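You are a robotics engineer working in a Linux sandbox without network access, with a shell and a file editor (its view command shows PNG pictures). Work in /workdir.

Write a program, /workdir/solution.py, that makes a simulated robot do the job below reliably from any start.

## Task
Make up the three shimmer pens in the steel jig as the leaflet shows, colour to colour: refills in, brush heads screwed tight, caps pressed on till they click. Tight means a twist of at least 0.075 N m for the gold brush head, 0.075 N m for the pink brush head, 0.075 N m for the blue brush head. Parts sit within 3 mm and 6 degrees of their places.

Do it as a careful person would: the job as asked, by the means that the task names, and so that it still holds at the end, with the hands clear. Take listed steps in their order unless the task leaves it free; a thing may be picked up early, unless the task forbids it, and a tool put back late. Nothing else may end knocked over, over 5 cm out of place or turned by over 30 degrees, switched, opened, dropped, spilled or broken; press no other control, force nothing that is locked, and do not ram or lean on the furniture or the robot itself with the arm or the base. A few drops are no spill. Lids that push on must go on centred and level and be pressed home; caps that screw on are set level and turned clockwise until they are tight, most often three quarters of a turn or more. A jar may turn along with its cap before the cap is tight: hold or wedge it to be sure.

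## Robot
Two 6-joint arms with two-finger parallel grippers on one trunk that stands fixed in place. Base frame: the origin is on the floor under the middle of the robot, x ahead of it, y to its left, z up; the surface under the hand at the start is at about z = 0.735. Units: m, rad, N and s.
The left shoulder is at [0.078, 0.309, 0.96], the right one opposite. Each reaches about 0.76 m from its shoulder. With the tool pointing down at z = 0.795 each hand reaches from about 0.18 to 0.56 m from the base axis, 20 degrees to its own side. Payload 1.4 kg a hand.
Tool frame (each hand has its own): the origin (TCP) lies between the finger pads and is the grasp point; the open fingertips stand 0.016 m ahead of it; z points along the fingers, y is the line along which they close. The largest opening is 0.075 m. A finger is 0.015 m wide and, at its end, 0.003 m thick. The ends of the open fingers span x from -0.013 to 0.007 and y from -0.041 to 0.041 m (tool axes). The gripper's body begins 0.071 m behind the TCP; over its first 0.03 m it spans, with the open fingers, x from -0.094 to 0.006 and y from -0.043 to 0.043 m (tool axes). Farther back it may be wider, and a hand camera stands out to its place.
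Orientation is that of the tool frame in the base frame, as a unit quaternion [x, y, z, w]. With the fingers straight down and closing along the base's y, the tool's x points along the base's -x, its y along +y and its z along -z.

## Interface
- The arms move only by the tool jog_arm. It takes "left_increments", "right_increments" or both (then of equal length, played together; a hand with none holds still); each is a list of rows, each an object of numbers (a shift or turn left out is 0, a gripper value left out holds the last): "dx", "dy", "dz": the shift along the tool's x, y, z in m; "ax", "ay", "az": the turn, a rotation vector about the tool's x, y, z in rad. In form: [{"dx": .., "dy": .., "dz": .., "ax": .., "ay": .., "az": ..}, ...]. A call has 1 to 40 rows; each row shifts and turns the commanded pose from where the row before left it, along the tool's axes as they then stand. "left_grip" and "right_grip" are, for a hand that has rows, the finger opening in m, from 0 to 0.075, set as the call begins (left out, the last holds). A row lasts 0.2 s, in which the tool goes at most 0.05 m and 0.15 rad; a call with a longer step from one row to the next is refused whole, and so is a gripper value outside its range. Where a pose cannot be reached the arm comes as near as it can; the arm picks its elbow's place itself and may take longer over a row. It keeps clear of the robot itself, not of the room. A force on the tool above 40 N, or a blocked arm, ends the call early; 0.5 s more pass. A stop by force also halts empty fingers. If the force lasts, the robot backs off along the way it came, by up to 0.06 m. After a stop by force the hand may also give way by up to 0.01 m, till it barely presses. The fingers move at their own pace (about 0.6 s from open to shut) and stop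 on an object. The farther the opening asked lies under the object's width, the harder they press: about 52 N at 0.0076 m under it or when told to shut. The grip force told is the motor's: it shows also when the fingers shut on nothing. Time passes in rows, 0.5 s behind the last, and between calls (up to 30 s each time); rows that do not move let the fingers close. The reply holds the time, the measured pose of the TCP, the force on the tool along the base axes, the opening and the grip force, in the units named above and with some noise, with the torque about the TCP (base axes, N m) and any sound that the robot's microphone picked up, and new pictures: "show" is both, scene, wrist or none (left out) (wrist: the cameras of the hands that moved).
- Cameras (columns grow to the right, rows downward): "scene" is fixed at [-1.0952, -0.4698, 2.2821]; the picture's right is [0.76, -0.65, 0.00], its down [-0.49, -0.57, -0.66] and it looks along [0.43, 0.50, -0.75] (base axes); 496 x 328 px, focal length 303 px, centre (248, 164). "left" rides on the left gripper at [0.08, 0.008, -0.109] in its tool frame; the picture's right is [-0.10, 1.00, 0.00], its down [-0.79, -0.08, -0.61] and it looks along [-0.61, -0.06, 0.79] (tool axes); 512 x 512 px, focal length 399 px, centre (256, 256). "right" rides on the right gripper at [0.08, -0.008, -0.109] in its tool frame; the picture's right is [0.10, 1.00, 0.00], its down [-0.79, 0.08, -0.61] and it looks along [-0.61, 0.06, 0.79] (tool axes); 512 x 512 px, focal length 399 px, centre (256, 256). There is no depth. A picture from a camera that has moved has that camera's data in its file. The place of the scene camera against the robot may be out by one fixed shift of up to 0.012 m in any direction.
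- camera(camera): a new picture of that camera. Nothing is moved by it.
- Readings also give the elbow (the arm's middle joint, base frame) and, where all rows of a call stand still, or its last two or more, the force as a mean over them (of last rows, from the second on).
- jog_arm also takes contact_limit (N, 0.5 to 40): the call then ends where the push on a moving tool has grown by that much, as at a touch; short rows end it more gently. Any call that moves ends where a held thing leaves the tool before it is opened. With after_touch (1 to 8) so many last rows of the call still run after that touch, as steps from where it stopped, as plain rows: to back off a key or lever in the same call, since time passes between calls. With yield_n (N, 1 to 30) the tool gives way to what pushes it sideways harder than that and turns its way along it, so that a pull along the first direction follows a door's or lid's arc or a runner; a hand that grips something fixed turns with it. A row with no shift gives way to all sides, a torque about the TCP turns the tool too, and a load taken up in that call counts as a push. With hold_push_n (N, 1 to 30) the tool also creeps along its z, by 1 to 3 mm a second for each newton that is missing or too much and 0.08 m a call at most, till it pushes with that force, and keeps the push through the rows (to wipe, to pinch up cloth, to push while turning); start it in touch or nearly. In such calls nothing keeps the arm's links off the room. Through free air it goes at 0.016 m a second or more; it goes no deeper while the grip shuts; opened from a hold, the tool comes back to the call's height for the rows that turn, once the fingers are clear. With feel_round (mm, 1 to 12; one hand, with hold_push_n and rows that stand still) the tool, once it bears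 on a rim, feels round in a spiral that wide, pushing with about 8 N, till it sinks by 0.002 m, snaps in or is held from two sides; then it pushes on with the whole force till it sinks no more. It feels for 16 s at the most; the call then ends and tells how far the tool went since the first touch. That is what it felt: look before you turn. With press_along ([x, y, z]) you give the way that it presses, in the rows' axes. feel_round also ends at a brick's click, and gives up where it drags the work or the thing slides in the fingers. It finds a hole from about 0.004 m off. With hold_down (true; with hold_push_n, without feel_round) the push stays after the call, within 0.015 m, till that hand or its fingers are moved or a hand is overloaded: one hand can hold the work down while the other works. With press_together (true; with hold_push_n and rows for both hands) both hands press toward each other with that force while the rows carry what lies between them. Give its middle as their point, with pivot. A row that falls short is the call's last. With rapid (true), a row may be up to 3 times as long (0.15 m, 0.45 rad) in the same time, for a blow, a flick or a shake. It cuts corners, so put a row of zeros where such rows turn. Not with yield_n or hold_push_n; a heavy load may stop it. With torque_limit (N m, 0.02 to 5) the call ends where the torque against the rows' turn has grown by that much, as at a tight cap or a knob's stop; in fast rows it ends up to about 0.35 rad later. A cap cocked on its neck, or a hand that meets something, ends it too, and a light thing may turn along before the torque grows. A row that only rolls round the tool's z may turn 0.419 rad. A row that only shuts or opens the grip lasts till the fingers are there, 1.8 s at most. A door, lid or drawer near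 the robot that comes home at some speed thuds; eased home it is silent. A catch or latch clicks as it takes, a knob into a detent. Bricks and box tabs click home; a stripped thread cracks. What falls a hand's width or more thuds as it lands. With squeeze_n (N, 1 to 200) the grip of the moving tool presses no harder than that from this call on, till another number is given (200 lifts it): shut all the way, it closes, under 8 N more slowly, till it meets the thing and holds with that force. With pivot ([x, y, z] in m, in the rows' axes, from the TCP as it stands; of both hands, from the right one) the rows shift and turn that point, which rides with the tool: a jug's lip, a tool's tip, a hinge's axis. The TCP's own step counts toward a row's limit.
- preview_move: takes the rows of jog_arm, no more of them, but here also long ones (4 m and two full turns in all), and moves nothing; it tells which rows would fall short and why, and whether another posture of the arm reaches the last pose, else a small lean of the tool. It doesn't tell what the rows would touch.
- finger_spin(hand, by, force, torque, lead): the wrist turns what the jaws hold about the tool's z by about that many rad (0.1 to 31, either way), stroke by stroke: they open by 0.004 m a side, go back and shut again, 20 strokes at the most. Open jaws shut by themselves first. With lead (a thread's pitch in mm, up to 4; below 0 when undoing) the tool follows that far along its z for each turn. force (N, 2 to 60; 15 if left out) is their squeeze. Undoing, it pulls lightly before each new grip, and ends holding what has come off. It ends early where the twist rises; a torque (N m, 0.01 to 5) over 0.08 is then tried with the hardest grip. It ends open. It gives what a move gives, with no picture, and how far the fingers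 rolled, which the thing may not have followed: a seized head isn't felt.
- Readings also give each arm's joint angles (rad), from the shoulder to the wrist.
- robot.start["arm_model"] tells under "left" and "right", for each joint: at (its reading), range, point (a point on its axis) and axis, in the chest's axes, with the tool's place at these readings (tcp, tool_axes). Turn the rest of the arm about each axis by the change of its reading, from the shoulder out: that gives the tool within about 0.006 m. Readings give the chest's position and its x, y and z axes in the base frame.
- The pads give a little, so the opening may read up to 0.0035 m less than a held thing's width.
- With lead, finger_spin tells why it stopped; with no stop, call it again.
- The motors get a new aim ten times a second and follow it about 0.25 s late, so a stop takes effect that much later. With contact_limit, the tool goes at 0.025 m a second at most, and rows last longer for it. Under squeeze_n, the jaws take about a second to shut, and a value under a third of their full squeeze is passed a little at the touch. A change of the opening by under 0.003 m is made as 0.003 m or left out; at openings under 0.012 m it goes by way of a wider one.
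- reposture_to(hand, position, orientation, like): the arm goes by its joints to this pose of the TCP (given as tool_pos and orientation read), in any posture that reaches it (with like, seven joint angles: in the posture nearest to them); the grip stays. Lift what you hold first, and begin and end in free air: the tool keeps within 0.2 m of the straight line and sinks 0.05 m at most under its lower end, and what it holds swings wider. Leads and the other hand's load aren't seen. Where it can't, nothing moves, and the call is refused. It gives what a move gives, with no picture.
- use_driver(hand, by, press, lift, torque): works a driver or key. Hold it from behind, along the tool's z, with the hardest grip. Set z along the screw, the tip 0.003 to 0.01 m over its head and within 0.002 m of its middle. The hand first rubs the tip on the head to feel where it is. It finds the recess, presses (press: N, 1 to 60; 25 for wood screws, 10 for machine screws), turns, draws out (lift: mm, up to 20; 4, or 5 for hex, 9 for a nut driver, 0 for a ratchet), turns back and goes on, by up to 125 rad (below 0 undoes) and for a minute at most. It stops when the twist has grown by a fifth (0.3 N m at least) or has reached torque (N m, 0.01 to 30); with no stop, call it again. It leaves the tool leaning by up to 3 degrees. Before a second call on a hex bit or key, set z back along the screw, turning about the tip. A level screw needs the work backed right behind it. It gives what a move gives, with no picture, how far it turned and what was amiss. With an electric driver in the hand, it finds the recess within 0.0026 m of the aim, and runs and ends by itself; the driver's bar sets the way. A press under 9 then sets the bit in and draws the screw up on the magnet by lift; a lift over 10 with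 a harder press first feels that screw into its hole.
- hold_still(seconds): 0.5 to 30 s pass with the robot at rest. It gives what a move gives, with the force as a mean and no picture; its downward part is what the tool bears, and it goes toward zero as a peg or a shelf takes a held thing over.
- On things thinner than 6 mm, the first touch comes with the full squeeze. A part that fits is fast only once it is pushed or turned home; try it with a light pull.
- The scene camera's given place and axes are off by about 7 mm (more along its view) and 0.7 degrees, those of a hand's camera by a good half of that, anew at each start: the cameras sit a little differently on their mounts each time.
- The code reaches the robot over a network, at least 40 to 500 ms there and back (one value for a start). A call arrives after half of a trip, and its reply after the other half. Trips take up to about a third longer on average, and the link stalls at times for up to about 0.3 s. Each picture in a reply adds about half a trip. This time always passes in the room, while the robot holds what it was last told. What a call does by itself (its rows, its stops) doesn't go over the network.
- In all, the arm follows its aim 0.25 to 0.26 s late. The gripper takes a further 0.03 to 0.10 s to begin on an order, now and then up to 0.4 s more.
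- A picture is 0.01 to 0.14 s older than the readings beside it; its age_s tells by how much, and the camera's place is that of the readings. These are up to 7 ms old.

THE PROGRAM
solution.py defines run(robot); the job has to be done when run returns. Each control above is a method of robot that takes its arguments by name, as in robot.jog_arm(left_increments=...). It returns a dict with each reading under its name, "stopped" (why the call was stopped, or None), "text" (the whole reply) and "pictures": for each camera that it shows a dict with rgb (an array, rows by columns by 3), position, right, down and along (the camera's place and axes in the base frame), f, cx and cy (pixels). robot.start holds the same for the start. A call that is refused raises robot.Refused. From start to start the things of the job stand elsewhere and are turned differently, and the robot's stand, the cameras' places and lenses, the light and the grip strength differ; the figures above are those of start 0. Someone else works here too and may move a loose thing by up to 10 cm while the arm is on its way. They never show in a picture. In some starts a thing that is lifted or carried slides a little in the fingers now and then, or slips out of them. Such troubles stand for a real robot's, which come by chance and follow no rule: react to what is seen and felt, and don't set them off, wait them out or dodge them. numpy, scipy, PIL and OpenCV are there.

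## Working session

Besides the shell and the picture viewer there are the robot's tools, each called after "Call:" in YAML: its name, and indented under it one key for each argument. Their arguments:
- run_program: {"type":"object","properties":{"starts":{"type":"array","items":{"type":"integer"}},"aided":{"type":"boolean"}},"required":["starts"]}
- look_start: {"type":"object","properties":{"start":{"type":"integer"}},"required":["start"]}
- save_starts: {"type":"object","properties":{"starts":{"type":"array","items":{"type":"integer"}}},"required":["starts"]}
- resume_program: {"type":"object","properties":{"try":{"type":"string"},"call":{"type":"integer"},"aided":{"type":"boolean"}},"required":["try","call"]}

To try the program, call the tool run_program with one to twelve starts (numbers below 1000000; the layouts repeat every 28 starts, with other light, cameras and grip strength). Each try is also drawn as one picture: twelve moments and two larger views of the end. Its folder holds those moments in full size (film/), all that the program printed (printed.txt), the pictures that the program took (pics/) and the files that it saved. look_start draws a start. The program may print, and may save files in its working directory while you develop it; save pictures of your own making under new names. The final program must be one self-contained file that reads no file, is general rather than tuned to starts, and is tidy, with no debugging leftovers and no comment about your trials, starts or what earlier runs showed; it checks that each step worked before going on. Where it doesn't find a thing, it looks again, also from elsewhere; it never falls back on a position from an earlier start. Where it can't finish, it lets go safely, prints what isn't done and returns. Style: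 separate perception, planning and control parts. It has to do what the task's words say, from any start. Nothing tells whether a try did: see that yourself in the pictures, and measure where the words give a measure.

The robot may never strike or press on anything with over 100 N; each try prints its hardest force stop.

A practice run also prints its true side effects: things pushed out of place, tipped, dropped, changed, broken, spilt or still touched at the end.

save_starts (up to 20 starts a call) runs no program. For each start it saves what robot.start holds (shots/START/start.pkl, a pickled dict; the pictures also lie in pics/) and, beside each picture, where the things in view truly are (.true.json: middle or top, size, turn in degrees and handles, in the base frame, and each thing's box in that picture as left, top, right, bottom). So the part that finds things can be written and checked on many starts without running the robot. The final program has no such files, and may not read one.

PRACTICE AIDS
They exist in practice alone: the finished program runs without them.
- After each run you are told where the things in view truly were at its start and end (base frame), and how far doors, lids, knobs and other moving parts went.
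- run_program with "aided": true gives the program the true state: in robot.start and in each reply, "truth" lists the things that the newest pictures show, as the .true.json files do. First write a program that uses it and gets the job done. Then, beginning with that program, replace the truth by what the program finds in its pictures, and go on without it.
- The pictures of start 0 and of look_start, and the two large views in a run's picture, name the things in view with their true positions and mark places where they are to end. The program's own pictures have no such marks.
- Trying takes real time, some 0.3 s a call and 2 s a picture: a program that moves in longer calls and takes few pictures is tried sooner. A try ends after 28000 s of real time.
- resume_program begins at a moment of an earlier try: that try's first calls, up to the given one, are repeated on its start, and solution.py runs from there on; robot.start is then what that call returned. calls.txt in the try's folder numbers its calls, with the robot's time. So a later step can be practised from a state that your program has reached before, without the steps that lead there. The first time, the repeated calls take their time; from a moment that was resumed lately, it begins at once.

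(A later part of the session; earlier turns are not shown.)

```bash
cd /workdir && cat dev/src/04_perception.py | sed -n 1,330p
```

```text
# ======================================================================================
# Perception
# ======================================================================================

MAT_RGB = np.array([104.0, 125.0, 106.0])


def sample(image, uv):
    """Bilinear values at picture points; a pixel's middle is at +0.5."""
    flat = np.asarray(uv, np.float32).reshape(-1, 2) - 0.5
    padded = np.vstack([flat, np.zeros((-len(flat) % 512, 2), np.float32)]).reshape(-1, 512, 2)
    values = cv2.remap(image, padded[..., 0], padded[..., 1], cv2.INTER_LINEAR,
                       borderMode=cv2.BORDER_REPLICATE)
    return values.reshape((-1,) + image.shape[2:])[:len(flat)].reshape(uv.shape[:-1] + image.shape[2:])


def ramp(value, low, high):
    return np.clip((value - low) / (high - low), 0, 1)


def paint_likeness(rgb, paint):
    """From 0 to 1: how much white-balanced colours look like a paint."""
    r, g, b = np.moveaxis(rgb, -1, 0)
    top = rgb.max(axis=-1) + 6
    if paint == "blue":
        like = ramp((b - r) / top, -0.12, 0.08) * ramp((b - g) / top, -0.04, 0.08)
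    elif paint == "pink":
        like = ramp((r - g) / top, 0.14, 0.28) * ramp((b - g) / top, -0.17, -0.08)
    elif paint == "gold":
        like = ramp((g - b) / top, 0.33, 0.4) * ramp((r - g) / top, -0.02, 0.08)
    elif paint == "mat":
        like = ramp((g - r) / top, 0.05, 0.1) * ramp((g - b) / top, 0.04, 0.09)
    elif paint == "dark":
        return ramp(top, 105, 70)
    elif paint == "black":
        return ramp(top, 91, 66)
    else:
        like = ramp(np.abs((b - r) / top + 0.1), 0.23, 0.15) * ramp((r - g) / top, -0.08, -0.02) * ramp(top, 60, 95)
    return like * ramp(top, 22, 40)


def rim_likeness(rgb, paint):
    """The same at a part's outline, where the gloss takes much of the gold away."""
    like = paint_likeness(rgb, paint)
    if paint != "gold":
        return like
    r, g, b = np.moveaxis(rgb, -1, 0) / (rgb.max(axis=-1) + 6)
    return 0.4 * like + 0.6 * ramp(g - b, 0.15, 0.27) * ramp(r - g, -0.06, 0.03) * ramp(rgb.max(axis=-1), 16, 34)


def picture_pose(picture):
    axes = np.column_stack([picture["right"], picture["down"], picture["along"]])
    return pose(picture["position"], Rotation.from_matrix(axes).as_matrix())


class View:
    """One hand picture with the camera's true pose in the world."""

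    def __init__(self, picture, camera):
        self.rgb = picture["rgb"].astype(np.float32)
        self.focal = picture["f"]
        self.centre = np.array([picture["cx"], picture["cy"]])
        self.size = np.array(self.rgb.shape[1::-1])
        self.camera = camera
        self.hands = []
        self.doubt = np.inf
        self._maps = {}

    @property
    def eye(self):
        return self.camera[:3, 3]

    @property
    def on_grid(self):
        return self.doubt < np.inf

    def move(self, shift):
        self.camera = shifted(self.camera, shift)
        self.hands = [(piece, shifted(where, shift)) for piece, where in self.hands]

    def project(self, points):
        local = (points - self.eye) @ self.camera[:3, :3]
        return local[..., :2] / np.maximum(local[..., 2:], 1e-3) * self.focal + self.centre

    def own_rays(self, uv):
        return np.c_[(uv - self.centre) / self.focal, np.ones(len(uv))]

    def on_plane(self, uv, z):
        rays = self.own_rays(uv) @ self.camera[:3, :3].T
        return self.eye + rays * ((z - self.eye[2]) / np.minimum(rays[:, 2:], -1e-6))

    def within(self, uv, margin=2):
        return ((uv > margin) & (uv < self.size - margin)).all(axis=-1)

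    def paint_map(self, paint):
        if paint not in self._maps:
            like = paint_likeness(cv2.GaussianBlur(self.rgb, (0, 0), 0.7), paint)
            self._maps[paint] = like.astype(np.float32)
        return self._maps[paint]

    def open_map(self):
        """1 where no hand is in the way."""
        if "open" not in self._maps:
            mask = np.ones(self.size[::-1], np.uint8)
            for piece, where in self.hands:
                points = apply(where, piece.points)
                if ((points - self.eye) @ self.camera[:3, 2]).min() > 0.01:
                    cv2.fillConvexPoly(mask, cv2.convexHull(self.project(points).astype(np.int32)), 0)
            mask[[0, -1]] = mask[:, [0, -1]] = 0
            self._maps["open"] = cv2.erode(mask, np.ones((5, 5), np.uint8)).astype(np.float32)
        return self._maps["open"]


# ---- the camera's pose from the mat's grid ----

def grid_ridges(rgb):
    """Points on thin bright lines over green, their normals, and the green beside them."""
    grey = cv2.GaussianBlur(rgb.mean(axis=2), (0, 0), 1.1)
    gx, gy = cv2.Sobel(grey, -1, 1, 0, ksize=1) / 2, cv2.Sobel(grey, -1, 0, 1, ksize=1) / 2
    xx, yy = cv2.Sobel(grey, -1, 2, 0, ksize=1), cv2.Sobel(grey, -1, 0, 2, ksize=1)
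    xy = cv2.Sobel(gx, -1, 0, 1, ksize=1) / 2
    root = np.hypot(xx - yy, 2 * xy)
    across, along = (xx + yy - root) / 2, (xx + yy + root) / 2
    ridge = (across < -1.0) & (np.abs(along) < -0.5 * across)
    ridge[:4] = ridge[-4:] = ridge[:, :4] = ridge[:, -4:] = False
    v, u = np.nonzero(ridge)
    if len(u) < 100:
        return None
    angle = np.arctan2(*[cv2.GaussianBlur(c * ridge, (0, 0), 2.2)[v, u] for c in (-2 * xy, yy - xx)]) / 2
    normal = np.c_[np.cos(angle), np.sin(angle)]
    offset = normal * (-(gx[v, u] * normal[:, 0] + gy[v, u] * normal[:, 1]) / across[v, u])[:, None]
    uv = np.c_[u, v] + 0.5 + offset
    smooth = cv2.GaussianBlur(rgb, (0, 0), 0.9)
    sides = sample(smooth, np.array([uv + 3.5 * normal, uv - 3.5 * normal]))
    r, g, b = np.moveaxis(sides, -1, 0)
    level = sides.mean(axis=2)
    keep = (((g > 1.05 * r + 2) & (g > 0.85 * b) & (g > 30)).all(axis=0) & (np.abs(offset) <= 0.55).all(axis=1)
            & (np.abs(level[0] - level[1]) < 0.8 * (grey[v, u] - level.mean(axis=0)) + 2))
    uv, normal, green = uv[keep], normal[keep], sides.mean(axis=0)[keep]
    if len(uv) < 100:
        return None
    i, j = cKDTree(uv).query_pairs(16, output_type="ndarray").T
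    alike = np.abs((normal[i] * normal[j]).sum(axis=1)) > 0.93
    i, j = np.r_[i[alike], j[alike]], np.r_[j[alike], i[alike]]
    dx, dy = (uv[j] - uv[i]).T
    for width in (2.2, 0.9):
        inside = np.abs(dx * normal[i, 0] + dy * normal[i, 1]) < width
        n, sx, sy, xx, yy, xy = [np.bincount(i, inside * term, len(uv))
                                 for term in (1.0, dx, dy, dx * dx, dy * dy, dx * dy)]
        xx, yy, xy = xx - sx * sx / (n + 1), yy - sy * sy / (n + 1), xy - sx * sy / (n + 1)
        angle = np.arctan2(2 * xy, xx - yy) / 2
        normal = np.c_[-np.sin(angle), np.cos(angle)]
    long = xx + yy > 300
    return uv[long], normal[long], green[long]


def weighted_step(jacobian, residual, weight, damping):
    weighted = (jacobian * weight[:, None]).T
    information = weighted @ jacobian + damping
    return -np.linalg.solve(information, weighted @ residual), information


def locate_on_grid(view):
    """The camera pose nearest to the view's own that fits the grid, how sure it is (m), and the
    mat's colour; or None."""
    found = grid_ridges(view.rgb)
    if found is None or len(found[0]) < 200:
        return None
    uv, normal, green = found
    rays = view.own_rays(uv)
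    planes = unit(np.cross(rays, np.c_[-normal[:, 1], normal[:, 0], np.zeros(len(uv))]))
    R, eye = view.camera[:3, :3], view.eye.copy()
    for scale in (0.2, 0.12, 0.08, 0.05, 0.03, 0.02, 0.015, 0.015):
        world = planes @ R.T
        runs = (np.abs(world[:, 1]) < np.abs(world[:, 0])).astype(int)
        miss = world[np.arange(len(runs)), runs]
        step, _ = weighted_step(np.cross(world, np.eye(3)[runs]), miss,
                                (1 + (miss / scale) ** 2) ** -2, 0.03 * np.eye(3))
        R = rot(step) @ R
    keep = (np.abs(miss) < 0.05) & (rays @ R[2] < -0.15)
    rays, runs, green = rays[keep], runs[keep], green[keep]
    if np.bincount(runs, minlength=2).min() < 40:
        return None
    crossed, index, lines = 1 - runs, np.arange(len(runs)), np.eye(3)[runs]
    world = unit(rays @ R.T)
    slope, weight = world[index, crossed] / -world[:, 2], world[:, 2] ** 4
    heights = eye[2] - MAT_Z + np.arange(-0.025, 0.025, 0.0007)
    waves = np.array([np.exp(2j * np.pi / GRID_PITCH * np.outer(heights, slope[own])) @ weight[own]
                      / weight[own].sum() for own in (crossed == 0, crossed == 1)])
    best = np.abs(waves).sum(axis=0).argmax()
    eye = np.r_[-np.angle(waves[:, best]) * GRID_PITCH / (2 * np.pi), heights[best] + MAT_Z]
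    for scale in (4, 3, 2, 1.5, 1, 0.7, 0.5, 0.4, 0.4, 0.4):
        world = rays @ R.T
        to_line = world * ((MAT_Z - eye[2]) / world[:, 2:])
        to_line[index, crossed] -= wrap((eye + to_line)[index, crossed], GRID_PITCH)
        plane = np.cross(to_line, lines)
        per_pixel = np.linalg.norm((plane @ R)[:, :2], axis=1) / view.focal
        miss = (plane * world).sum(axis=1) / per_pixel
        jacobian = np.c_[np.cross(world, lines), np.cross(world, plane)] / per_pixel[:, None]
        step, information = weighted_step(jacobian, miss, (1 + (miss / scale) ** 2) ** -2, 10 * np.eye(6))
        eye, R = eye + step[:3], rot(step[3:]) @ R
    fits = np.abs(miss) < 0.7
    if min(fits[runs == 0].mean(), fits[runs == 1].mean()) < 0.75:
        return None
    eye[:2] = view.eye[:2] + wrap(eye[:2] - view.eye[:2], GRID_PITCH)
    doubt = np.sqrt(np.trace(np.linalg.inv(information)[:3, :3]))
    return pose(eye, R), doubt, np.median(green[fits], axis=0)


# ---- fitting outlines to edges ----

def find_edges(view, uv, normals, paints, reach, leeway):
    """How far along each outward normal the edge of its paint lies, and whether one was found.

    A strong edge of another colour counts for a little, and one beyond a point's leeway for less.
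    Over a long reach, those edges are preferred that one shift of the whole outline would meet.
    """
    steps = np.arange(-reach - 2.5, reach + 2.6, 0.5)
    line = uv[:, None] + steps[:, None] * normals[:, None]
    profile = np.mean([sample(view.rgb, line + k * normals[:, None, ::-1] * (-1, 1)) for k in range(-2, 3)], axis=0)
    change = profile[:, 2:] - profile[:, :-2]
    grey = change.mean(axis=2, keepdims=True)
    strength = np.sqrt(grey[..., 0] ** 2 + 1.5 * ((change - grey) ** 2).sum(axis=2))
    like = np.zeros(profile.shape[:2])
    for paint in set(paints):
        like[paints == paint] = rim_likeness(profile[paints == paint], paint)
    middle, offsets, rows = strength[:, 4:-4], steps[5:-5], np.arange(len(uv))[:, None]
    fitting = np.maximum(like[:, 1:-9], like[:, :-10]) - 0.85 * np.minimum(like[:, 9:-1], like[:, 10:])
    anyhow = 0.33 * ~np.isin(paints, ("dark", "black"))[:, None]
    peak = (middle >= strength[:, 3:-5]) & (middle >= strength[:, 5:-3])
    score = peak * np.sqrt(middle) * (anyhow + (1 - anyhow) * np.maximum(fitting, 0))
    likely = np.exp(-0.5 * (offsets / leeway[:, None]) ** 2)
    expected, width = 0.0, reach
    if reach > 3:
        shifts = np.array(list(itertools.product(np.arange(-reach, reach + 0.1), repeat=2)))
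        shifts = shifts[np.linalg.norm(shifts, axis=1) <= reach]
        votes = cv2.GaussianBlur(ramp(score, 0.6, 2.0) * likely, (9, 1), 2.2)
        votes = votes[rows, np.round(2 * (normals @ shifts.T + reach)).astype(int)]
        expected, width = normals @ shifts[votes.sum(axis=0).argmax(), :, None], 1.5 + reach / 5
    score = score * likely * np.exp(-0.5 * ((offsets - expected) / width) ** 2)
    best, around = score.argmax(axis=1)[:, None], np.arange(-2, 3)
    mass = np.maximum(strength[rows, best + 4 + around] - 0.5 * middle[rows, best], 0)
    return offsets[best[:, 0]] + 0.5 * (mass @ around) / (mass.sum(axis=1) + 1e-6), score.max(axis=1) > 0.9


def along_segments(view, starts, ends, spacing):
    """Points spaced evenly in the picture along a chain of segments, with their normals."""
    span = view.project(ends) - view.project(starts)
    lengths = np.linalg.norm(span, axis=1)
    edges = np.r_[0, np.cumsum(lengths)]
    marks = np.arange(spacing / 2, min(edges[-1], 4000), spacing)
    i = np.searchsorted(edges, marks) - 1
    share = ((marks - edges[i]) / lengths[i])[:, None]
    return starts[i] + share * (ends[i] - starts[i]), unit(span[i] @ [[0, -1], [1, 0]])


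def unhidden(view, points, blockers):
    """Which points the view shows; blockers are (piece, pose, margin)."""
    seen = view.within(view.project(points), 6)
    for piece, where, grow in blockers:
        if seen.any():
            local = inv(where)
            seen[seen] = ~piece.hides(apply(local, view.eye), apply(local, points[seen]), grow)
    return seen


def outline(view, piece, where, blockers):
    """Points on a piece's outline that the view can see, with their outward normals."""
    points = apply(where, piece.points)
    hull = points[cv2.convexHull(view.project(points).astype(np.float32), returnPoints=False)[:, 0]]
    points, normals = along_segments(view, hull, np.roll(hull, -1, axis=0), 2.5)
    seen = unhidden(view, points, [b for b in blockers if b[0] is not piece or b[1] is not where])
    return points[seen], normals[seen]


@dataclass
class Fit:
    pose: np.ndarray
    count: int = 0
    asked: int = 0

    @property
    def support(self):
        """The share of the visible outline that lies on edges."""
        return self.count / max(self.asked, 1)

    def unless(self, other):
        """This fit, unless another is clearly better."""
        return other if other.count > 1.15 * self.count else self


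def fit_pose(marks, views, start, spread, pivot, reaches, zoom=1e-5):
    """Move a thing from 'start' till its marks lie on edges in the views.

    marks(view, pose) lists (points, normals, paint). 'spread' says how far the thing may shift and
    turn about the pivot, along and about the world's axes, as six figures or a covariance. In each
    view it may look bolder by a little and larger by a share of 'zoom', which then tells no distance.
    """
    spread = np.asarray(spread, float)
    spread = block_diag(spread if spread.ndim == 2 else np.diag(spread ** 2), np.diag(np.tile([0.12, zoom], len(views)) ** 2))
    prior, state, where = np.linalg.inv(spread), np.zeros(len(spread)), start
    for reach in reaches:
        rows, gaps, asked = [], [], 0
        for view, own, (bold, size) in zip(views, np.eye(len(views)), state[6:].reshape(-1, 2)):
            points, normals, paints = map(np.concatenate, zip(*[(points, normals, np.full(len(points), paint))
                                                                for points, normals, paint in marks(view, where)]))
            asked += len(points)
            if not len(points):
                continue
            uv = view.project(points)
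            swell = np.c_[np.ones(len(uv)), (normals * (uv - view.project(pivot + state[:3]))).sum(axis=1)]
            local = (points - view.eye) @ view.camera[:3, :3]
            pull = np.c_[normals, -(normals * local[:, :2]).sum(axis=1) / local[:, 2]]
            pull = (pull * view.focal / local[:, 2:]) @ view.camera[:3, :3].T
            effect = np.c_[pull, np.cross(points - pivot - state[:3], pull), np.kron(own, swell)]
            leeway = np.hypot(1.5, 2.5 * np.sqrt((effect @ spread * effect).sum(axis=1)))
            gap, found = find_edges(view, uv + normals * (swell @ (bold, size))[:, None], normals, paints, reach, leeway)
            rows.append(effect[found])
            gaps.append(gap[found])
        if sum(map(len, gaps)) < 8:
            return Fit(start, 0, asked)
        rows, gaps, step = np.vstack(rows), np.concatenate(gaps), np.zeros(len(state))
        for scale in (reach, reach / 2, max(reach / 4, 0.5), max(reach / 6, 0.5)):
            weighted = rows.T * (1 + ((gaps - rows @ step) / scale) ** 2) ** -2 / 0.8 ** 2
            step = np.linalg.solve(weighted @ rows + prior, weighted @ gaps - prior @ state)
        state = state + step
        where = shifted(turned(start, state[3:6], pivot), state[:3])
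    return Fit(where, int((np.abs(gaps - rows @ step) < 1.0).sum()), asked)
```

```bash
cd /workdir && cat dev/src/04_perception.py | sed -n 330,610p; cat dev/src/03_kinematics.py
```

```text
def fit_part(part, views, spread, blockers=(), reaches=(7, 4, 2.5, 2), pivot=None):
    """Fit a part's outline in some views; blockers are the solids that may hide it."""
    def marks(view, where):
        hiding = ([(piece, where, -0.0001) for piece in part.kind.pieces] + [(*solid, 0.0005) for solid in blockers]
                  + [(*solid, 0.0) for solid in view.hands])
        for piece in part.kind.pieces:
            yield *outline(view, piece, where, hiding), part.colour if piece.paint == "body" else piece.paint
    return fit_pose(marks, views, part.pose, spread, part.middle if pivot is None else pivot, reaches, 0.012)


def fit_mount(shots, mount):
    """The camera's pose in the tool frame, from (picture, opening) pairs that show bare fingers."""
    openings = {View(picture, mount): opening for picture, opening in shots}

    def marks(view, where):
        for sign in (-1, 1):
            for edge in apply(where, (FINGER_EDGES + openings[view] / 2 * Y) * (1, sign, 1)):
                margin = 0.12 * (edge[1] - edge[0])
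                points, normals = along_segments(view, edge[:1] + margin, edge[1:] - margin, 2.0)
                seen = view.within(view.project(points), 12)
                yield points[seen], -sign * normals[seen], "black"
    fit = fit_pose(marks, list(openings), np.eye(4), [0.004] * 3 + [0.006] * 3, mount[:3, 3], (24, 14, 8, 4, 2.5, 2))
    return inv(fit.pose) @ mount, fit.support


# ---- the jig and the mat ----

PLAN_CORNER, PLAN_STEP, PLAN_SHAPE = np.array([0.2, -0.7]), 0.002, (290, 700)


def plan_map(views, paint, z):
    """A paint's likeness over a level plane as the views show it, and how many show each place."""
    cells = np.moveaxis(np.indices(PLAN_SHAPE), 0, -1)
    points = np.dstack([PLAN_CORNER + PLAN_STEP * cells, np.full(PLAN_SHAPE, z)])
    total, seen = np.zeros(PLAN_SHAPE, np.float32), np.zeros(PLAN_SHAPE, np.float32)
    for view in views:
        uv = view.project(points)
        shown = sample(view.open_map(), uv)
        total += shown * sample(view.paint_map(paint), uv)
        seen += shown
    return total / np.maximum(seen, 1), seen


def peaks(field, least):
    """The places of a plan map's tops."""
    field = cv2.GaussianBlur(field, (0, 0), 3)
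    cells = np.argwhere((field >= cv2.dilate(field, np.ones((11, 11)))) & (field > least))
    return PLAN_CORNER + PLAN_STEP * cells[np.argsort(-field[tuple(cells.T)])[:12]]


def fit_jig(jig, views, spread, blockers=(), reaches=(9, 5, 2.5, 2)):
    """Fit the rims of the jig's colour tags and the near rims of its sockets."""
    def marks(view, where):
        hiding = [(*solid, 0.001) for solid in list(blockers) + view.hands]
        for colour, y in jig.sockets.items():
            tag, rim = apply(where, TAG_CORNERS + y * Y), apply(where, SOCKET_CORNERS + y * Y)
            after = np.roll(rim, -1, axis=0)
            near = unit(rim + after - 2 * rim.mean(axis=0)) @ unit(view.eye - rim[0]) > 0.2
            for starts, ends, paint in ((tag[:-1], tag[1:], colour), (rim[near], after[near], "dark")):
                points, normals = along_segments(view, starts, ends, 2.5)
                seen = unhidden(view, points, hiding)
                yield points[seen], normals[seen], paint
    return fit_pose(marks, views, jig.pose, spread, jig.pose[:3, 3], reaches)


def find_jig(views, blockers=()):
    """The jig, known by its three tags in a row with a socket beside each; or None."""
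    top = MAT_Z + JIG_HEIGHT
    tags = [peaks(plan_map(views, colour, top)[0], 0.3) for colour in COLOURS]
    best = None
    for places in itertools.product(*tags):
        places = np.array(places)
        middle = places.mean(axis=0)
        along = np.linalg.svd(places - middle)[2][0]
        steps = np.round((places - middle) @ along / SOCKET_PITCH)
        if sorted(steps) != [-1, 0, 1] or np.abs(middle + SOCKET_PITCH * np.outer(steps, along) - places).max() > 0.009:
            continue
        for sign in (-1, 1):
            turn = rot((azimuth(sign * along) - np.pi / 2) * Z)
            jig = Jig(pose(np.r_[middle, top] - turn @ TAG_CORNERS.mean(axis=0), turn),
                      dict(zip(COLOURS, sign * steps * SOCKET_PITCH)))
            fit = fit_jig(jig, views, [0.01, 0.01, 0.0003, 0.001, 0.001, 0.1], blockers, (14, 9, 5, 2.5, 2))
            if fit.support > 0.55 and (best is None or fit.count > best[0]):
                best = fit.count, Jig(fit.pose, jig.sockets)


def find_mat(views):
    """The mat, as far as the views show it."""
    green, seen = plan_map(views, "mat", MAT_Z)
    green = cv2.morphologyEx(((green > 0.6) & (seen >= 1)).astype(np.uint8), cv2.MORPH_OPEN, np.ones((5, 5), np.uint8))
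    extent = []
    for axis in (0, 1):
        lines = np.nonzero(green.sum(axis=1 - axis) >= 12)[0]
        extent.append(PLAN_CORNER[axis] + PLAN_STEP * (lines[[0, -1]] + (-1, 1)))
    return Mat(*np.transpose(extent))


# ---- the parts ----

def likeness(views, kind, colour, origins, axes):
    """How well parts so placed would explain the paints seen, about 0 to 1, and how much of
    them is seen, in whole views."""
    step = 1 + len(kind.heights) // 16
    heights, radii, paints = kind.heights[::step], kind.radii[::step], kind.paints[::step]
    body, count = paints == "body", len(heights)
    across = np.r_[-0.6 * radii, 0 * radii, 0.6 * radii, -radii - 0.003, radii + 0.003, np.tile([-0.5, 0, 0.5], 2) * kind.radius]
    inside = np.arange(len(across)) < 3 * count
    own = np.r_[np.tile(body, 3), np.zeros(2 * count + 6, bool)]
    white = np.r_[np.zeros(count, bool), paints == "white", np.zeros(3 * count + 6, bool)]
    groups = np.array([own, white, inside & ~own, ~inside], np.float32)
    groups[3, -6:] = 2.0
    sums, weights, shown = 0.0, 0.0, 0.0
    for view in views:
        sight = view.eye - origins - axes * kind.length / 2
        distance = np.linalg.norm(sight, axis=1, keepdims=True)
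        near = np.minimum(0.3 / distance, 1.5) * ramp(distance, 0.52, 0.42)
        cosine = np.abs((unit(sight) * axes).sum(axis=1, keepdims=True))
        beyond = (0.003 + radii[[0, -1]] * cosine) / np.sqrt(np.maximum(1 - cosine ** 2, 0.1))
        along = np.hstack([np.tile(heights, (len(origins), 5)),
                           np.repeat((0, kind.length) + beyond * (-1, 1), 3, axis=1)])
        uv = view.project(origins[:, None] + along[..., None] * axes[:, None]
                          + across[:, None] * unit(np.cross(axes, sight))[:, None])
        racked = (axes[:, 2:] > 0.9) & (origins[:, 2:] + along < MAT_Z + 0.027) & (kind.length > 0.06)
        seen = sample(view.open_map(), uv) * near * ~racked
        like = sample(view.paint_map(colour), uv) * seen
        terms = like @ groups.T
        if white.any():
            terms[:, 1] = (sample(view.paint_map("white"), uv[:, white]) * seen[:, white]).sum(axis=1)
        sums, weights, shown = sums + terms, weights + seen @ groups.T, shown + seen.mean(axis=1)
    shares = sums / (weights + 0.3)
    worth = np.array([1.0 - 0.15 * white.any(), 0.15, -0.25, -0.9])
    return shares @ worth, shown


def guesses(views, kind, colour, mat, around, count):
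    """The likeliest ways in which a part may lie or stand, within (place, radius) if given."""
    anchor = 0.013 if kind is HEAD else kind.length / 2
    pitches = (0.0, -NOSE_DOWN) if kind is HEAD else (0.0,)
    lying = [heading(yaw) * np.cos(pitch) + np.sin(pitch) * Z
             for pitch in pitches for yaw in np.arange(0, 2 * np.pi, 10 * DEG if kind.length > 0.06 else 15 * DEG)]
    origins, axes = [], []
    for height, ways, thin in ((kind.radius, lying, 2), (anchor, [Z, -Z][:1 + (kind is CAP)], 1)):
        cells = np.argwhere(plan_map(views, colour, MAT_Z + height)[0][::thin, ::thin] > 0.45) * thin
        places = PLAN_CORNER + PLAN_STEP * cells
        places = places[places[:, 0] < mat.high[0]]
        if around:
            places = places[np.linalg.norm(places - around[0][:2], axis=1) < around[1]]
        places = np.c_[places, mat.floor(places) + height]
        origins += [places - anchor * way for way in ways]
        axes += [np.tile(way, (len(places), 1)) for way in ways]
    origins, axes = np.vstack(origins), np.vstack(axes)
    if not len(origins):
        return []
    score, shown = np.hstack([likeness(views, kind, colour, origins[i:i + 4000], axes[i:i + 4000])
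                              for i in range(0, len(origins), 4000)])
    score, found = score * ramp(shown, -0.4, min(1.2, 0.5 * len(views))), []
    while len(found) < count and score.max() > 0.3:
        i = score.argmax()
        found.append(Part(kind, colour, axis_pose(origins[i], axes[i])))
        score[(np.linalg.norm(origins - origins[i], axis=1) < 0.025) & (axes @ axes[i] > 0.7)] = 0
    return found


def free_spread(part, shift, rise, tilt, spin=0.25):
    """How far a part may be off: round ones cannot be seen to turn about their axis."""
    along = np.outer(part.axis, part.axis)
    spread = np.diag(np.r_[shift, shift, rise, 0, 0, 0] ** 2)
    spread[3:, 3:] = tilt ** 2 * (np.eye(3) - along) + (spin if part.kind.sides == 6 else 1e-4) ** 2 * along
    return spread


def resting_spread(part, shift, turn):
    """The same for a part at rest, whose height and slope a single view would only spoil."""
    return free_spread(part, shift, 0.0005, 0.01) if part.upright else [shift, shift, 0.0001, 0.002, 0.002, turn]


def band_evidence(views, cap):
    """From -1 to 1: whether a cap shows its metal band at the end where it should be."""
    total, weight = 0.0, 1e-3
    for view in views:
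        sight = view.eye - cap.middle
        side = np.cross(cap.axis, unit(sight))
        angles = np.linspace(-0.9, 0.9, 7)[:, None]
        ring = CAP.radius * (np.cos(angles) * np.cross(unit(side), cap.axis) + np.sin(angles) * unit(side))
        uv = view.project(np.array([cap.at(0.004) + ring, cap.at(CAP.length - 0.004) + ring]))
        seen = sample(view.open_map(), uv).prod(axis=0) * (side @ side) * (0.2 / np.linalg.norm(sight)) ** 2
        band, body = sample(view.paint_map(cap.colour), uv)
        total, weight = total + (body - band) @ seen, weight + seen.sum()
    return total / (weight + 1)


def presence(views, part):
    """About 0 to 1: how surely the views show a part where it is thought to be."""
    score, shown = likeness(views, part.kind, part.colour, part.pose[None, :3, 3], part.axis[None])
    return score[0] * ramp(shown[0], -0.4, min(1.2, 0.5 * len(views)))


def likeliest(views, part, pivot, turns, shifts):
    """Of all these turns about a pivot and these shifts, what the views make of a part."""
    turns, shifts = np.moveaxis(list(itertools.product(turns, shifts)), 1, 0)
    rotations = Rotation.from_rotvec(turns.copy())
    origins = pivot + rotations.apply(part.at(0) - pivot) + shifts
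    score = likeness(views, part.kind, part.colour, origins, rotations.apply(part.axis.copy()))[0]
    best = np.argmax(score - 0.1 * np.linalg.norm(turns, axis=1) - 3 * np.linalg.norm(shifts, axis=1))
    return Part(part.kind, part.colour, shifted(turned(part.pose, turns[best], pivot), shifts[best]))


def find_in_hand(views, part, tool):
    """A part that may have slid and tipped between the fingers."""
    closing, pinch = tool[:3, 1], part.at((apply(tool, 0.008 * Z) - part.at(0)) @ part.axis)
    shifts = [0.002 * (i * part.axis + j * np.cross(part.axis, closing)) for i in range(-8, 9) for j in range(-4, 5)]
    return likeliest(views, part, pinch, np.outer(np.arange(-32, 33, 4) * DEG, closing), shifts)


def fit_in_hand(part, views, tool, blockers):
    """Fit a held part: it lies midway between the pads and flat on them, but may slide and tip along them."""
    closing = tool[:3, 1]
    level = turned(part.pose, swing(part.axis, part.axis - closing * (part.axis @ closing)), part.at(0))
    part = Part(part.kind, part.colour, shifted(level, closing * ((tool[:3, 3] - part.at(0)) @ closing)))
    part.square_to(closing)
    across = np.outer(closing, closing)
    spread = block_diag(0.0025 ** 2 * (np.eye(3) - 0.9 * across), 0.05 ** 2 * across + 0.012 ** 2 * np.outer(*[np.cross(closing, part.axis)] * 2) + 1e-6 * np.eye(3))
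    return fit_part(part, views, spread, blockers, (10, 5, 2.5, 2), part.at(0))


def find_perched(views, part):
    """A part that may have stuck, cocked or proud, on the way to its place."""
    turns = np.array(list(itertools.product(range(-30, 31, 6), range(-30, 31, 6), [0]))) * DEG
    shifts = np.array(list(itertools.product((-3, 0, 3), (-3, 0, 3), (-3, 0, 3, 6, 10, 15, 20)))) / 1000
    return likeliest(views, part, part.at(0), turns, shifts)


def best_spin(part, views, blockers):
    """A six-sided part turned about its axis to match its outline."""
    if part.kind.sides != 6:
        return part
    spun = [Part(part.kind, part.colour, part.pose @ pose(rotation=rot(turn * DEG * Z))) for turn in (0, 20, -20)]
    return max(spun, key=lambda p: fit_part(p, views, free_spread(p, 0.003, 0.0005, 0.02), blockers, (5, 2.5)).count)


def sightings(views, kind, colour, mat, blockers=(), around=None):
    """The places where a part may be, as (quality, part), the best first."""
    found = []
    for part in guesses(views, kind, colour, mat, around, 4):
        useful = [view for view in views if sample(view.open_map(), view.project(part.middle[None]))[0] > 0.5]
        useful = sorted(useful, key=lambda view: np.linalg.norm(view.eye - part.middle))[:4]
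        part = best_spin(part, useful, blockers)
        fit = fit_part(part, useful, free_spread(part, 0.004, 0.002, 0.15), blockers)
        part.pose = fit.pose
        balls = part.balls()
        grounded = (abs((balls[:, 2] - balls[:, 3]).min() - mat.floor(part.middle)) < 0.008
                    and all(piece.distance(apply(inv(where), balls[:, :3])).min() > 0 for piece, where in blockers))
        banded = 0.15 * (band_evidence(useful, part) - 0.3) if kind is CAP else 0.0
        found.append(((presence(views, part) * (0.5 + 0.5 * fit.support) + banded) * grounded, part))
    return sorted(found, key=lambda sighting: -sighting[0])


def overlap(one, other):
    a, b = one.balls(), other.balls()
    return (np.linalg.norm(a[:, None, :3] - b[:, :3], axis=2) < 0.6 * (a[:, 3:] + b[:, 3])).any()


def find_parts(views, kinds, colour, mat, known=(), blockers=(), around=None):
    """The parts of one colour that best explain the views together, beside those known."""
    options = [[(quality, part) for quality, part in sightings(views, kind, colour, mat, blockers, around)
                if quality > 0.36 and not any(overlap(part, other) for other in known)] + [(0.25, None)]
               for kind in kinds]
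    trace('options', colour, [[(round(float(q), 2), p and (p.middle[:2] * 1e3).round().tolist()) for q, p in o[:-1]] for o in options])  # DEV
    fitting = [choice for choice in itertools.product(*options)
               if not any(a and b and overlap(a, b) for (_, a), (_, b) in itertools.combinations(choice, 2))]
    return [part for _, part in max(fitting, key=lambda choice: sum(q for q, _ in choice)) if part]

# ======================================================================================
# Arm models: as the motors read it, and as it truly stands
# ======================================================================================

JOINTS = [0, 1, 3, 4, 5, 6]
STIFFNESS = np.array([80.0, 80.0, 80.0, 10.0, 10.0, 10.0])


class Chain:
    """An arm by its readings: a base yaw, three parallel pitch joints, a wrist yaw and a roll."""

    def __init__(self, model, chest):
        self.rest = np.array(model["at"])[JOINTS]
        self.limits = np.array(model["range"])[JOINTS]
        self.points = np.array(model["point"])[JOINTS] + chest
        self.axes = unit(np.array(model["axis"])[JOINTS])
        axes = Rotation.from_matrix(np.array(model["tool_axes"]).T).as_matrix()
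        self.rest_tool = pose(np.array(model["tcp"]) + chest, axes)
        yaw, roll = self.axes[4:]
        self.wrist = self.points[5] + roll * ((self.points[4] - self.points[5]) @ roll)
        self.wrist_in_tool = apply(inv(self.rest_tool), self.wrist)
        self.outward = np.cross(self.axes[1], Z)
        self.upper = self._planar(self.points[2] - self.points[1])
        self.fore = self._planar(self.points[3] - self.points[2])
        self.yaw_terms = self.axes[1] @ roll, self.axes[1] @ np.cross(yaw, roll)

    def _planar(self, v):
        return complex(v[2], v @ self.outward)

    def frames(self, q):
        """The tool's pose, and a point and the direction of each joint's axis."""
        R, t, points, axes = np.eye(3), np.zeros(3), [], []
        for point, axis, turn in zip(self.points, self.axes, q - self.rest):
            points.append(R @ point + t)
            axes.append(R @ axis)
            R = R @ rot(axis * turn)
            t = points[-1] - R @ point
        return pose(t, R) @ self.rest_tool, np.array(points), np.array(axes)

    def forward(self, q):
        return self.frames(q)[0]

    def jacobian(self, q, point=(0, 0, 0)):
        """Of a point given in the tool frame: three rows of shift, three of turn."""
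        tool, points, axes = self.frames(q)
        return np.vstack([np.cross(axes, apply(tool, point) - points).T, axes.T])

    def inverse(self, tool):
        """The elbow-up joint angles for a tool pose, or None out of reach."""
        pitch_axis, yaw_axis, roll_axis = self.axes[1], self.axes[4], self.axes[5]
        wrist = apply(tool, self.wrist_in_tool) - self.points[0]
        base = wrap(azimuth(wrist) - azimuth(self.outward))
        back = rot(-base * Z)
        R = back @ tool[:3, :3] @ self.rest_tool[:3, :3].T
        v = R @ roll_axis
        a, b = self.yaw_terms
        yaw = np.arcsin(np.clip(pitch_axis @ v / np.hypot(a, b) * np.sign(b), -1, 1)) - np.arctan(a / b)
        yawed = rot(yaw * yaw_axis)
        pitch = np.angle(self._planar(v) / self._planar(yawed @ roll_axis))
        pitched = rot(pitch * pitch_axis)
        w = yawed.T @ pitched.T @ R @ yaw_axis
        roll = np.arctan2(np.cross(yaw_axis, w) @ roll_axis, yaw_axis @ w)
        reach = self._planar(back @ wrist + self.points[0] - self.points[1]
                             - pitched @ (self.wrist - self.points[3]))
        cosine = (abs(reach) ** 2 - abs(self.upper) ** 2 - abs(self.fore) ** 2) / (
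            2 * abs(self.upper) * abs(self.fore))
        if abs(cosine) >= 1:
            return None
        elbow = np.arccos(cosine) - np.angle(self.fore / self.upper)
        shoulder = np.angle(reach / (self.upper + self.fore * np.exp(1j * elbow)))
        q = self.rest + [base * self.axes[0][2], shoulder, elbow, pitch - shoulder - elbow, yaw, roll]
        q[[3, 5]] = wrap(q[[3, 5]])
        return q

    def room(self, q):
        """The least angle left to a joint's end, a stretched elbow or a wrist turned square."""
        bend = q[2] - self.rest[2] + np.angle(self.fore / self.upper)
        ends = np.minimum(q - self.limits[:, 0], self.limits[:, 1] - q)
        return min(ends.min(), (bend - 0.2) / 2, ends[4] - 0.3)


class Calibration:
    """Where a tool truly is in the world for given joint readings, learnt from pictures.

    The unknowns: the pose of the arm's base, six joint offsets and the give of two wrist joints
    under the hand's weight.
    """
    SPREAD = np.r_[0.02, 0.02, 0.006, 0.012, 0.015, 0.02, 0.015, 0.015, 0.015, 0.06, 0.06, 0.06,
                   0.003, 0.003]
    USUAL = np.r_[np.zeros(12), 0.007, 0.007]
    BACKLASH = np.array([0.0025, 0.0, 0.0, 0.0028, 0.0034, 0.0022])
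    NOISE = np.r_[[0.0006] * 3, [0.002] * 3]
    HAND_WEIGHT, HAND_MIDDLE = 12.0, np.array([-0.04, 0.0, -0.115])

    def __init__(self, chain):
        self.chain = chain
        self.values = self.USUAL.copy()
        self.covariance = np.diag(self.SPREAD ** 2)
        self.sightings = []
        self.last_miss = None

    def _terms(self, q, lead):
        """The joints' turn by backlash, with the aim leading them so far, and the weight's torque on them."""
        torque = -self.HAND_WEIGHT * self.chain.jacobian(q, self.HAND_MIDDLE)[2]
        return self.BACKLASH * np.tanh((torque - STIFFNESS * lead) / 0.2), torque

    def _model(self, q, slack, torque):
        """The modelled tool pose and its derivatives by the unknowns."""
        true = q + slack + self.values[6:12]
        true[3:5] += self.values[12:] * torque[3:5]
        tool, points, axes = self.chain.frames(true)
        foot = self.chain.points[0]
        base = shifted(turned(np.eye(4), self.values[3:6], foot), self.values[:3])
        joints = np.vstack([np.cross(axes, tool[:3, 3] - points).T, axes.T])
        tilt = np.vstack([np.cross(np.eye(3), tool[:3, 3] - foot).T, np.eye(3)])
        return base @ tool, np.hstack([np.eye(6)[:, :3], tilt, joints, joints[:, 3:5] * torque[3:5]])

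    def tool(self, q, lead=0.0):
        tool = self._model(q, *self._terms(q, lead))[0]
        if self.last_miss is None:
            return tool
        where, miss = self.last_miss
        return tool @ from_twist(miss * np.exp(-np.sum((q - where) ** 2) / 0.35 ** 2))

    def joints(self, tool, lead=0.0):
        """The joint readings at which the tool truly has this pose, or None."""
        q = self.chain.inverse(shifted(tool, -self.values[:3]))
        if q is None:
            q = self.chain.inverse(shifted(tool, -0.04 * unit((tool[:3, 3] - self.chain.points[0]) * (1, 1, 0))))
        for _ in range(3):
            if q is None:
                break
            q = self.chain.inverse(tool @ inv(self.tool(q, lead)) @ self.chain.forward(q))
        return q

    def learn(self, q, lead, tool, doubt):
        """Take in that the tool was seen at this pose, give or take whole cells of the grid.

        Gives the pose in its likeliest cell, or None if it is too unsure or too far off.
        """
        terms = self._terms(q, lead)
        model, derivatives = self._model(q, *terms)
        noise = self.NOISE * np.hypot(1, doubt / 0.0003)
        scatter = derivatives @ self.covariance @ derivatives.T + np.diag(noise ** 2)
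        miss = pose_gap(model, tool)
        likely = scatter[:2, 2:] @ np.linalg.solve(scatter[2:, 2:], miss[2:])
        cells = np.r_[likely + wrap(miss[:2] - likely, GRID_PITCH) - miss[:2], 0]
        tool, miss = shifted(tool, cells), miss + np.r_[cells, 0, 0, 0]
        if doubt > 0.001 or miss @ np.linalg.solve(scatter, miss) > 400:
            return None
        near = [s for s in self.sightings if np.abs(s[0] - q).max() < 0.08]
        if len(near) >= 2:
            self.sightings = [s for s in self.sightings if s is not near[0]]
        self.sightings = self.sightings[-60:] + [(q.copy(), terms, tool, noise)]
        for _ in range(3 if len(self.sightings) < 6 else 1):
            self._refit()
        self.pin(q, lead, tool)
        return tool

    def pin(self, q, lead, tool):
        """Have the model give this very pose at these readings."""
        self.last_miss = q.copy(), to_twist(inv(self._model(q, *self._terms(q, lead))[0]) @ tool)

    def _refit(self):
        rows, misses = [np.diag(1 / self.SPREAD)], [(self.USUAL - self.values) / self.SPREAD]
        for q, terms, seen, noise in self.sightings:
            model, derivatives = self._model(q, *terms)
            miss = pose_gap(model, seen) / noise
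            trust = 1 / np.sqrt(1 + miss @ miss / 30) if len(self.sightings) >= 6 else 1.0
            rows.append(trust * derivatives / noise[:, None])
            misses.append(trust * miss)
        rows = np.vstack(rows)
        self.covariance = np.linalg.inv(rows.T @ rows)
        self.values += self.covariance @ rows.T @ np.concatenate(misses)

    def move_world(self, shift):
        """Count the grid's cells from another crossing."""
        self.values[:3] += shift
        self.sightings = [(q, terms, shifted(tool, shift), noise) for q, terms, tool, noise in self.sightings]
```

```bash
cd /workdir && cat dev/x0.py dev/build.sh dev/du.py dev/sum.sh dev/ed.py
```

```text
import pickle, time, traceback, sys, types
np.set_printoptions(precision=2,suppress=True,linewidth=190)
KINDS={k.name:k for k in (BARREL,REFILL,HEAD,CAP)}; KINDS.update({'pen'+k.name:f.pen for k,f in FITTINGS.items()})
ROBOT=[None]; T0=time.time(); LOGF=open('trace.txt','w',buffering=1)
class Counted:
    def __init__(s,robot,n=0): s._r=robot; s.n=n; s.start=robot.start; s.Refused=robot.Refused; s.truth={}; s.t=0; ROBOT[0]=s
    def __getattr__(s,name):
        f=getattr(s._r,name)
        def g(**k):
            s.n+=1; r=f(**k); s.t=r.get('time_s',s.t)
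            if r.get('heard') or r.get('stopped'): trace('!!',name,r.get('heard'),r.get('stopped'))
            if r.get('truth'): s.truth={t['name']:t for t in r['truth']} if isinstance(r['truth'],list) else r['truth']
            return r
        return g
def trace(*a): print('%4d %4.0f'%(ROBOT[0].n,ROBOT[0].t),*a,file=LOGF)
def _reg():
    m=types.ModuleType(Bench.__module__); m.__dict__.update(globals()); sys.modules[Bench.__module__]=m
class _P(pickle.Pickler):
    def persistent_id(s,o):
        if isinstance(o,Kind): return ('kind',[n for n,k in KINDS.items() if k is o][0])
        if isinstance(o,Counted): return ('robot',)
def mark(job,name):
    _reg(); reply=job.rig.reply; job.rig.reply=None
    _P(open(f'state_{name}.pkl','wb')).dump((job,ROBOT[0].n)); job.rig.reply=reply
    trace('CHECKPOINT',name,'wall %.0f cpu %.0f'%(time.time()-T0,time.process_time()))
def undump(robot,path):
    _reg(); c=Counted(robot)
    class U(pickle.Unpickler):
        def persistent_load(s,p): return KINDS[p[1]] if p[0]=='kind' else c
    job,c.n=U(open(path,'rb')).load(); job.rig.reply=robot.start
    return job
SN=[0]
def shot(view,name,parts=(),centre=None):
    scale=1.0 if centre is None else float(np.clip(np.linalg.norm(view.eye-centre)/0.1,1,3)); size=400
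    im=cv2.resize(np.clip(view.rgb[...,::-1],0,255).astype('u1'),None,fx=scale,fy=scale,interpolation=cv2.INTER_CUBIC)
    for part in parts:
        for p,w in part.solids():
            cv2.polylines(im,[cv2.convexHull(((view.project(apply(w,p.points))*scale-0.5)*8).astype('i4'))],True,(0,0,255),1,cv2.LINE_AA,3)
    im=cv2.resize(im,(size,size)) if centre is None else cv2.getRectSubPix(im,(size,size),tuple(map(float,view.project(np.asarray(centre))*scale)))
    if (view.camera[:3,1]@Z)>0: im=im[::-1,::-1].copy()
    SN[0]+=1; cv2.putText(im,'%s @%d'%(name,ROBOT[0].n),(4,36),0,0.6,(0,255,255),2); cv2.imwrite('snap%04d_%03d.jpg'%(ROBOT[0].n,SN[0]),im)
CASES=open('cases.pkl','wb')
def logview(view,arm):
    view.meta=dict(call=ROBOT[0].n,side=arm.side,tint=np.median(arm.tints,axis=0) if arm.tints else np.ones(3),hands=[(a.tool,a.opening) for a in arm.rig.arms],camera0=view.camera.copy(),q=arm.q.copy(),mount=arm.mount)
def _pt(p): return p and ([n for n,k in KINDS.items() if k is p.kind][0],p.colour,p.pose.copy())
def case(tag,views,part,bench):
    pickle.dump(dict(tag=tag,call=ROBOT[0].n,views=[dict(v.meta,camera=v.camera.copy(),doubt=v.doubt) for v in views],part=_pt(part),parts=[_pt(p) for p in bench.parts.values()],pens=[_pt(p) for p in bench.pens.values()],
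        jig=(bench.jig.pose.copy(),bench.jig.sockets),stands=[w for _,w in bench.stands],mat=(bench.mat.low,bench.mat.high),joined=[(k.name,c) for k,c in bench.joined]),CASES); CASES.flush()
_run=run
def run(robot):
    try: _run(Counted(robot))
    except BaseException: trace('CRASH',traceback.format_exc()); raise
    finally: trace('END wall %.0f cpu %.0f'%(time.time()-T0,time.process_time()))
#!/bin/bash
# build.sh [--final] [experiment.py ...]
cd /workdir
python3 - "$@" <<'P'
import sys,glob
final='--final' in sys.argv
parts=[open(f).read().strip('\n') for f in sorted(glob.glob('dev/src/*.py'))]
src='\n\n\n'.join(parts)+'\n'
clean=''.join(l for l in src.splitlines(True) if not l.rstrip().endswith('# DEV'))
open('dev/lib.py','w').write(src+'\ndef trace(*a): pass\ndef shot(*a): pass\ndef mark(*a): pass\ndef case(*a): pass\ndef logview(*a): pass\n')
open('dev/clean.py','w').write(clean)
open('solution.py','w').write(clean if final else '\n\n\n'.join([src]+[open(f).read() for f in sys.argv[1:]]))
P
python3 -m py_compile solution.py dev/clean.py
from lib import *
import json,glob,pickle,sys
np.set_printoptions(precision=2,suppress=True,linewidth=170)
def loadpic(f):
    j=json.load(open(f.replace('.png','.json'))); p=dict(j); p['rgb']=cv2.imread(f)[...,::-1].copy(); return p
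STARTS=(1,3,6,10,13,16,19,22,25,27)
def survey(s):
    d=pickle.load(open(f'/workdir/runs/019_start{s}/log.pkl','rb')); out={'left':[],'right':[]}
    for side in out:
        V=[v for v in d['views'] if 'rgb' in v and v['side']==side]
        col=np.median([v['colour'] for v in V if v['on_grid']],axis=0)
        for v in V:
            w=View(dict(rgb=v['rgb'],f=v['f'],cx=v['c'][0],cy=v['c'][1]),v['camera'].copy()); w.doubt=0.0002 if v['on_grid'] else np.inf
            w.rgb*=MAT_RGB/col; w.hands=hand_solids(v['tool'],v['opening']); out[side].append(w)
    return out,d['truth']
def to_true(views,shift):
    for v in views:
        v.camera=shifted(v.camera,shift); v.hands=[(p,shifted(w,shift)) for p,w in v.hands]
def draw(view,solids=(),pts=None,col=(255,255,255),im=None,scale=1):
    if im is None: im=cv2.resize(np.clip(view.rgb[...,::-1],0,255).astype('u1'),None,fx=scale,fy=scale,interpolation=cv2.INTER_CUBIC)
    for p,w in solids:
        P=apply(w,p.points)
        if ((P-view.eye)@view.camera[:3,2]).min()>0.01: cv2.polylines(im,[cv2.convexHull(((view.project(P)*scale-0.5)*8).astype('i4'))],True,col,1,cv2.LINE_AA,3)
    if pts is not None:
        for u in view.project(pts)*scale: cv2.circle(im,(int(u[0]),int(u[1])),1,col,-1)
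    return im
NAMES={'barrel':'pen barrel','refill':'shimmer refill','brush head':'brush head','cap':'pen cap'}
def true_survey(s):
    V,tr=survey(s); off=pickle.load(open('/workdir/dev/off.pkl','rb'))
    for side in V: to_true(V[side],-off[s,side])
    return V,tr
def true_part(tr,kind,colour,flip=1):
    t=tr[f'{colour} {NAMES[kind.name]}']; tilt=t['tilt']*DEG
    axis=Z*np.cos(tilt)+flip*heading((t['yaw']-90)*DEG)*np.sin(tilt)
    return Part(kind,colour,axis_pose(np.array(t['centre'])-axis*kind.length/2,axis))
def load_state(path):
    import lib,types
    m=types.ModuleType('<run_path>'); m.__dict__.update(lib.__dict__); sys.modules['<run_path>']=m
    K={k.name:k for k in (BARREL,REFILL,HEAD,CAP)}; K.update({'pen'+k.name:f.pen for k,f in FITTINGS.items()})
    class U(pickle.Unpickler):
        def persistent_load(s,p): return K[p[1]] if p[0]=='kind' else None
    return U(open(path,'rb')).load()[0]

def load_view(run,call,job,opening=OPEN):
    """rebuild a view from a saved picture with a checkpoint's calibration"""
    f=picfile(run,call); side=f.split('_')[-1][:-4]
    arm=job.rig.left if side=='left' else job.rig.right
    p=loadpic(f); nominal=inv(arm.chain.rest_tool)@picture_pose(loadpic(f'{run}/pics/000_{side}.png'))
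    q=arm.chain.inverse(picture_pose(p)@inv(nominal)); tool=arm.calibration.tool(q)
    v=View(p,tool@arm.mount); v.rgb/=np.median(arm.tints,axis=0); g=locate_on_grid(v)
    if g and g[1]<0.001: v.camera=g[0]; v.doubt=g[1]
    v.hands=hand_solids(v.camera@inv(arm.mount),opening); v.side=side
    return v

@functools.cache
def _picmap(run):
    calls=[int(l.split()[0]) for l in open(run+'/calls.txt') if l.split()[-1]=='camera']
    files=sorted((f for f in glob.glob(run+'/pics/*.png') if not f.split('/')[-1].startswith('000_')),key=lambda f:int(f.split('/')[-1].split('_')[0]))
    return dict(zip(calls[len(calls)-len(files):],files))
def picfile(run,call): return _picmap(run)[call]

KINDS={k.name:k for k in (BARREL,REFILL,HEAD,CAP)}; KINDS.update({'pen'+k.name:f.pen for k,f in FITTINGS.items()})
def cases(run,tags=None):
    f=open(run+'/cases.pkl','rb'); out=[]
    while True:
        try: c=pickle.load(f)
        except Exception: return out
        c['run']=run
        if tags is None or c['tag'] in tags: out.append(c)
def unpack(c):
    """views, part, bench"""
    pt=lambda t: t and Part(KINDS[t[0]],t[1],t[2].copy())
    views=[]
    for m in c['views']:
        v=View(loadpic(picfile(c['run'],m['call'])),m['camera'].copy()); v.rgb/=m['tint']; v.doubt=m['doubt']; v.side=m['side']; v.meta=m
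        sh=(m['camera']-m['camera0'])[:3,3]; v.hands=[s for t,o in m['hands'] for s in hand_solids(shifted(t,sh),o)]; views.append(v)
    b=Bench(None); b.mat=Mat(*c['mat']); b.jig=Jig(c['jig'][0].copy(),c['jig'][1]); b.stands=[(STAND,w) for w in c['stands']]
    b.parts={(p.kind,p.colour):p for p in map(pt,c['parts'])}; b.pens={p.colour:p for p in map(pt,c['pens'])}; b.joined={(KINDS[k],h) for k,h in c['joined']}
    part=pt(c['part'])
    if c['tag']=='take': part=b.parts[part.kind,part.colour]
    return views,part,b
#!/bin/bash
# sum.sh run-number : troubles per start
for d in $(ls -d /workdir/runs/$1_start* | sort -t t -k3 -n); do echo "== $(basename $d) $(grep END $d/trace.txt) missed $(grep -c MISSED $d/trace.txt) relays $(grep -c ' relay' $d/trace.txt)"; grep -E "TROUBLE|!!|REFUSED|CRASH" $d/trace.txt | grep -v "snap None" | awk '{n=$1; $1="";$2=""; if ($0!=last) {if (c>1) printf " x%d",c; if (last!="") printf "\n"; printf "   %s%s",n,substr($0,1,150); c=1; last=$0} else c++} END {if (c>1) printf " x%d",c; if (last!="") printf "\n"}' | sed 's/TROUBLE //'; done
def edit(f,*pairs):
    f=[g for g in __import__('glob').glob('/workdir/dev/src/'+f+'*')][0] if '/' not in f else f
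    s=open(f).read()
    for a,b in pairs:
        assert s.count(a)==1,(f,s.count(a),a)
        s=s.replace(a,b)
    open(f,'w').write(s)
def between(f,start,end,new):
    """replace from the line starting with start up to (not including) end"""
    f=[g for g in __import__('glob').glob('/workdir/dev/src/'+f+'*')][0] if '/' not in f else f
    s=open(f).read(); assert s.count(start)==1,(start,s.count(start))
    i=s.index(start); j=s.index(end,i+len(start)) if end else len(s)
    open(f,'w').write(s[:i]+new+s[j:])
```

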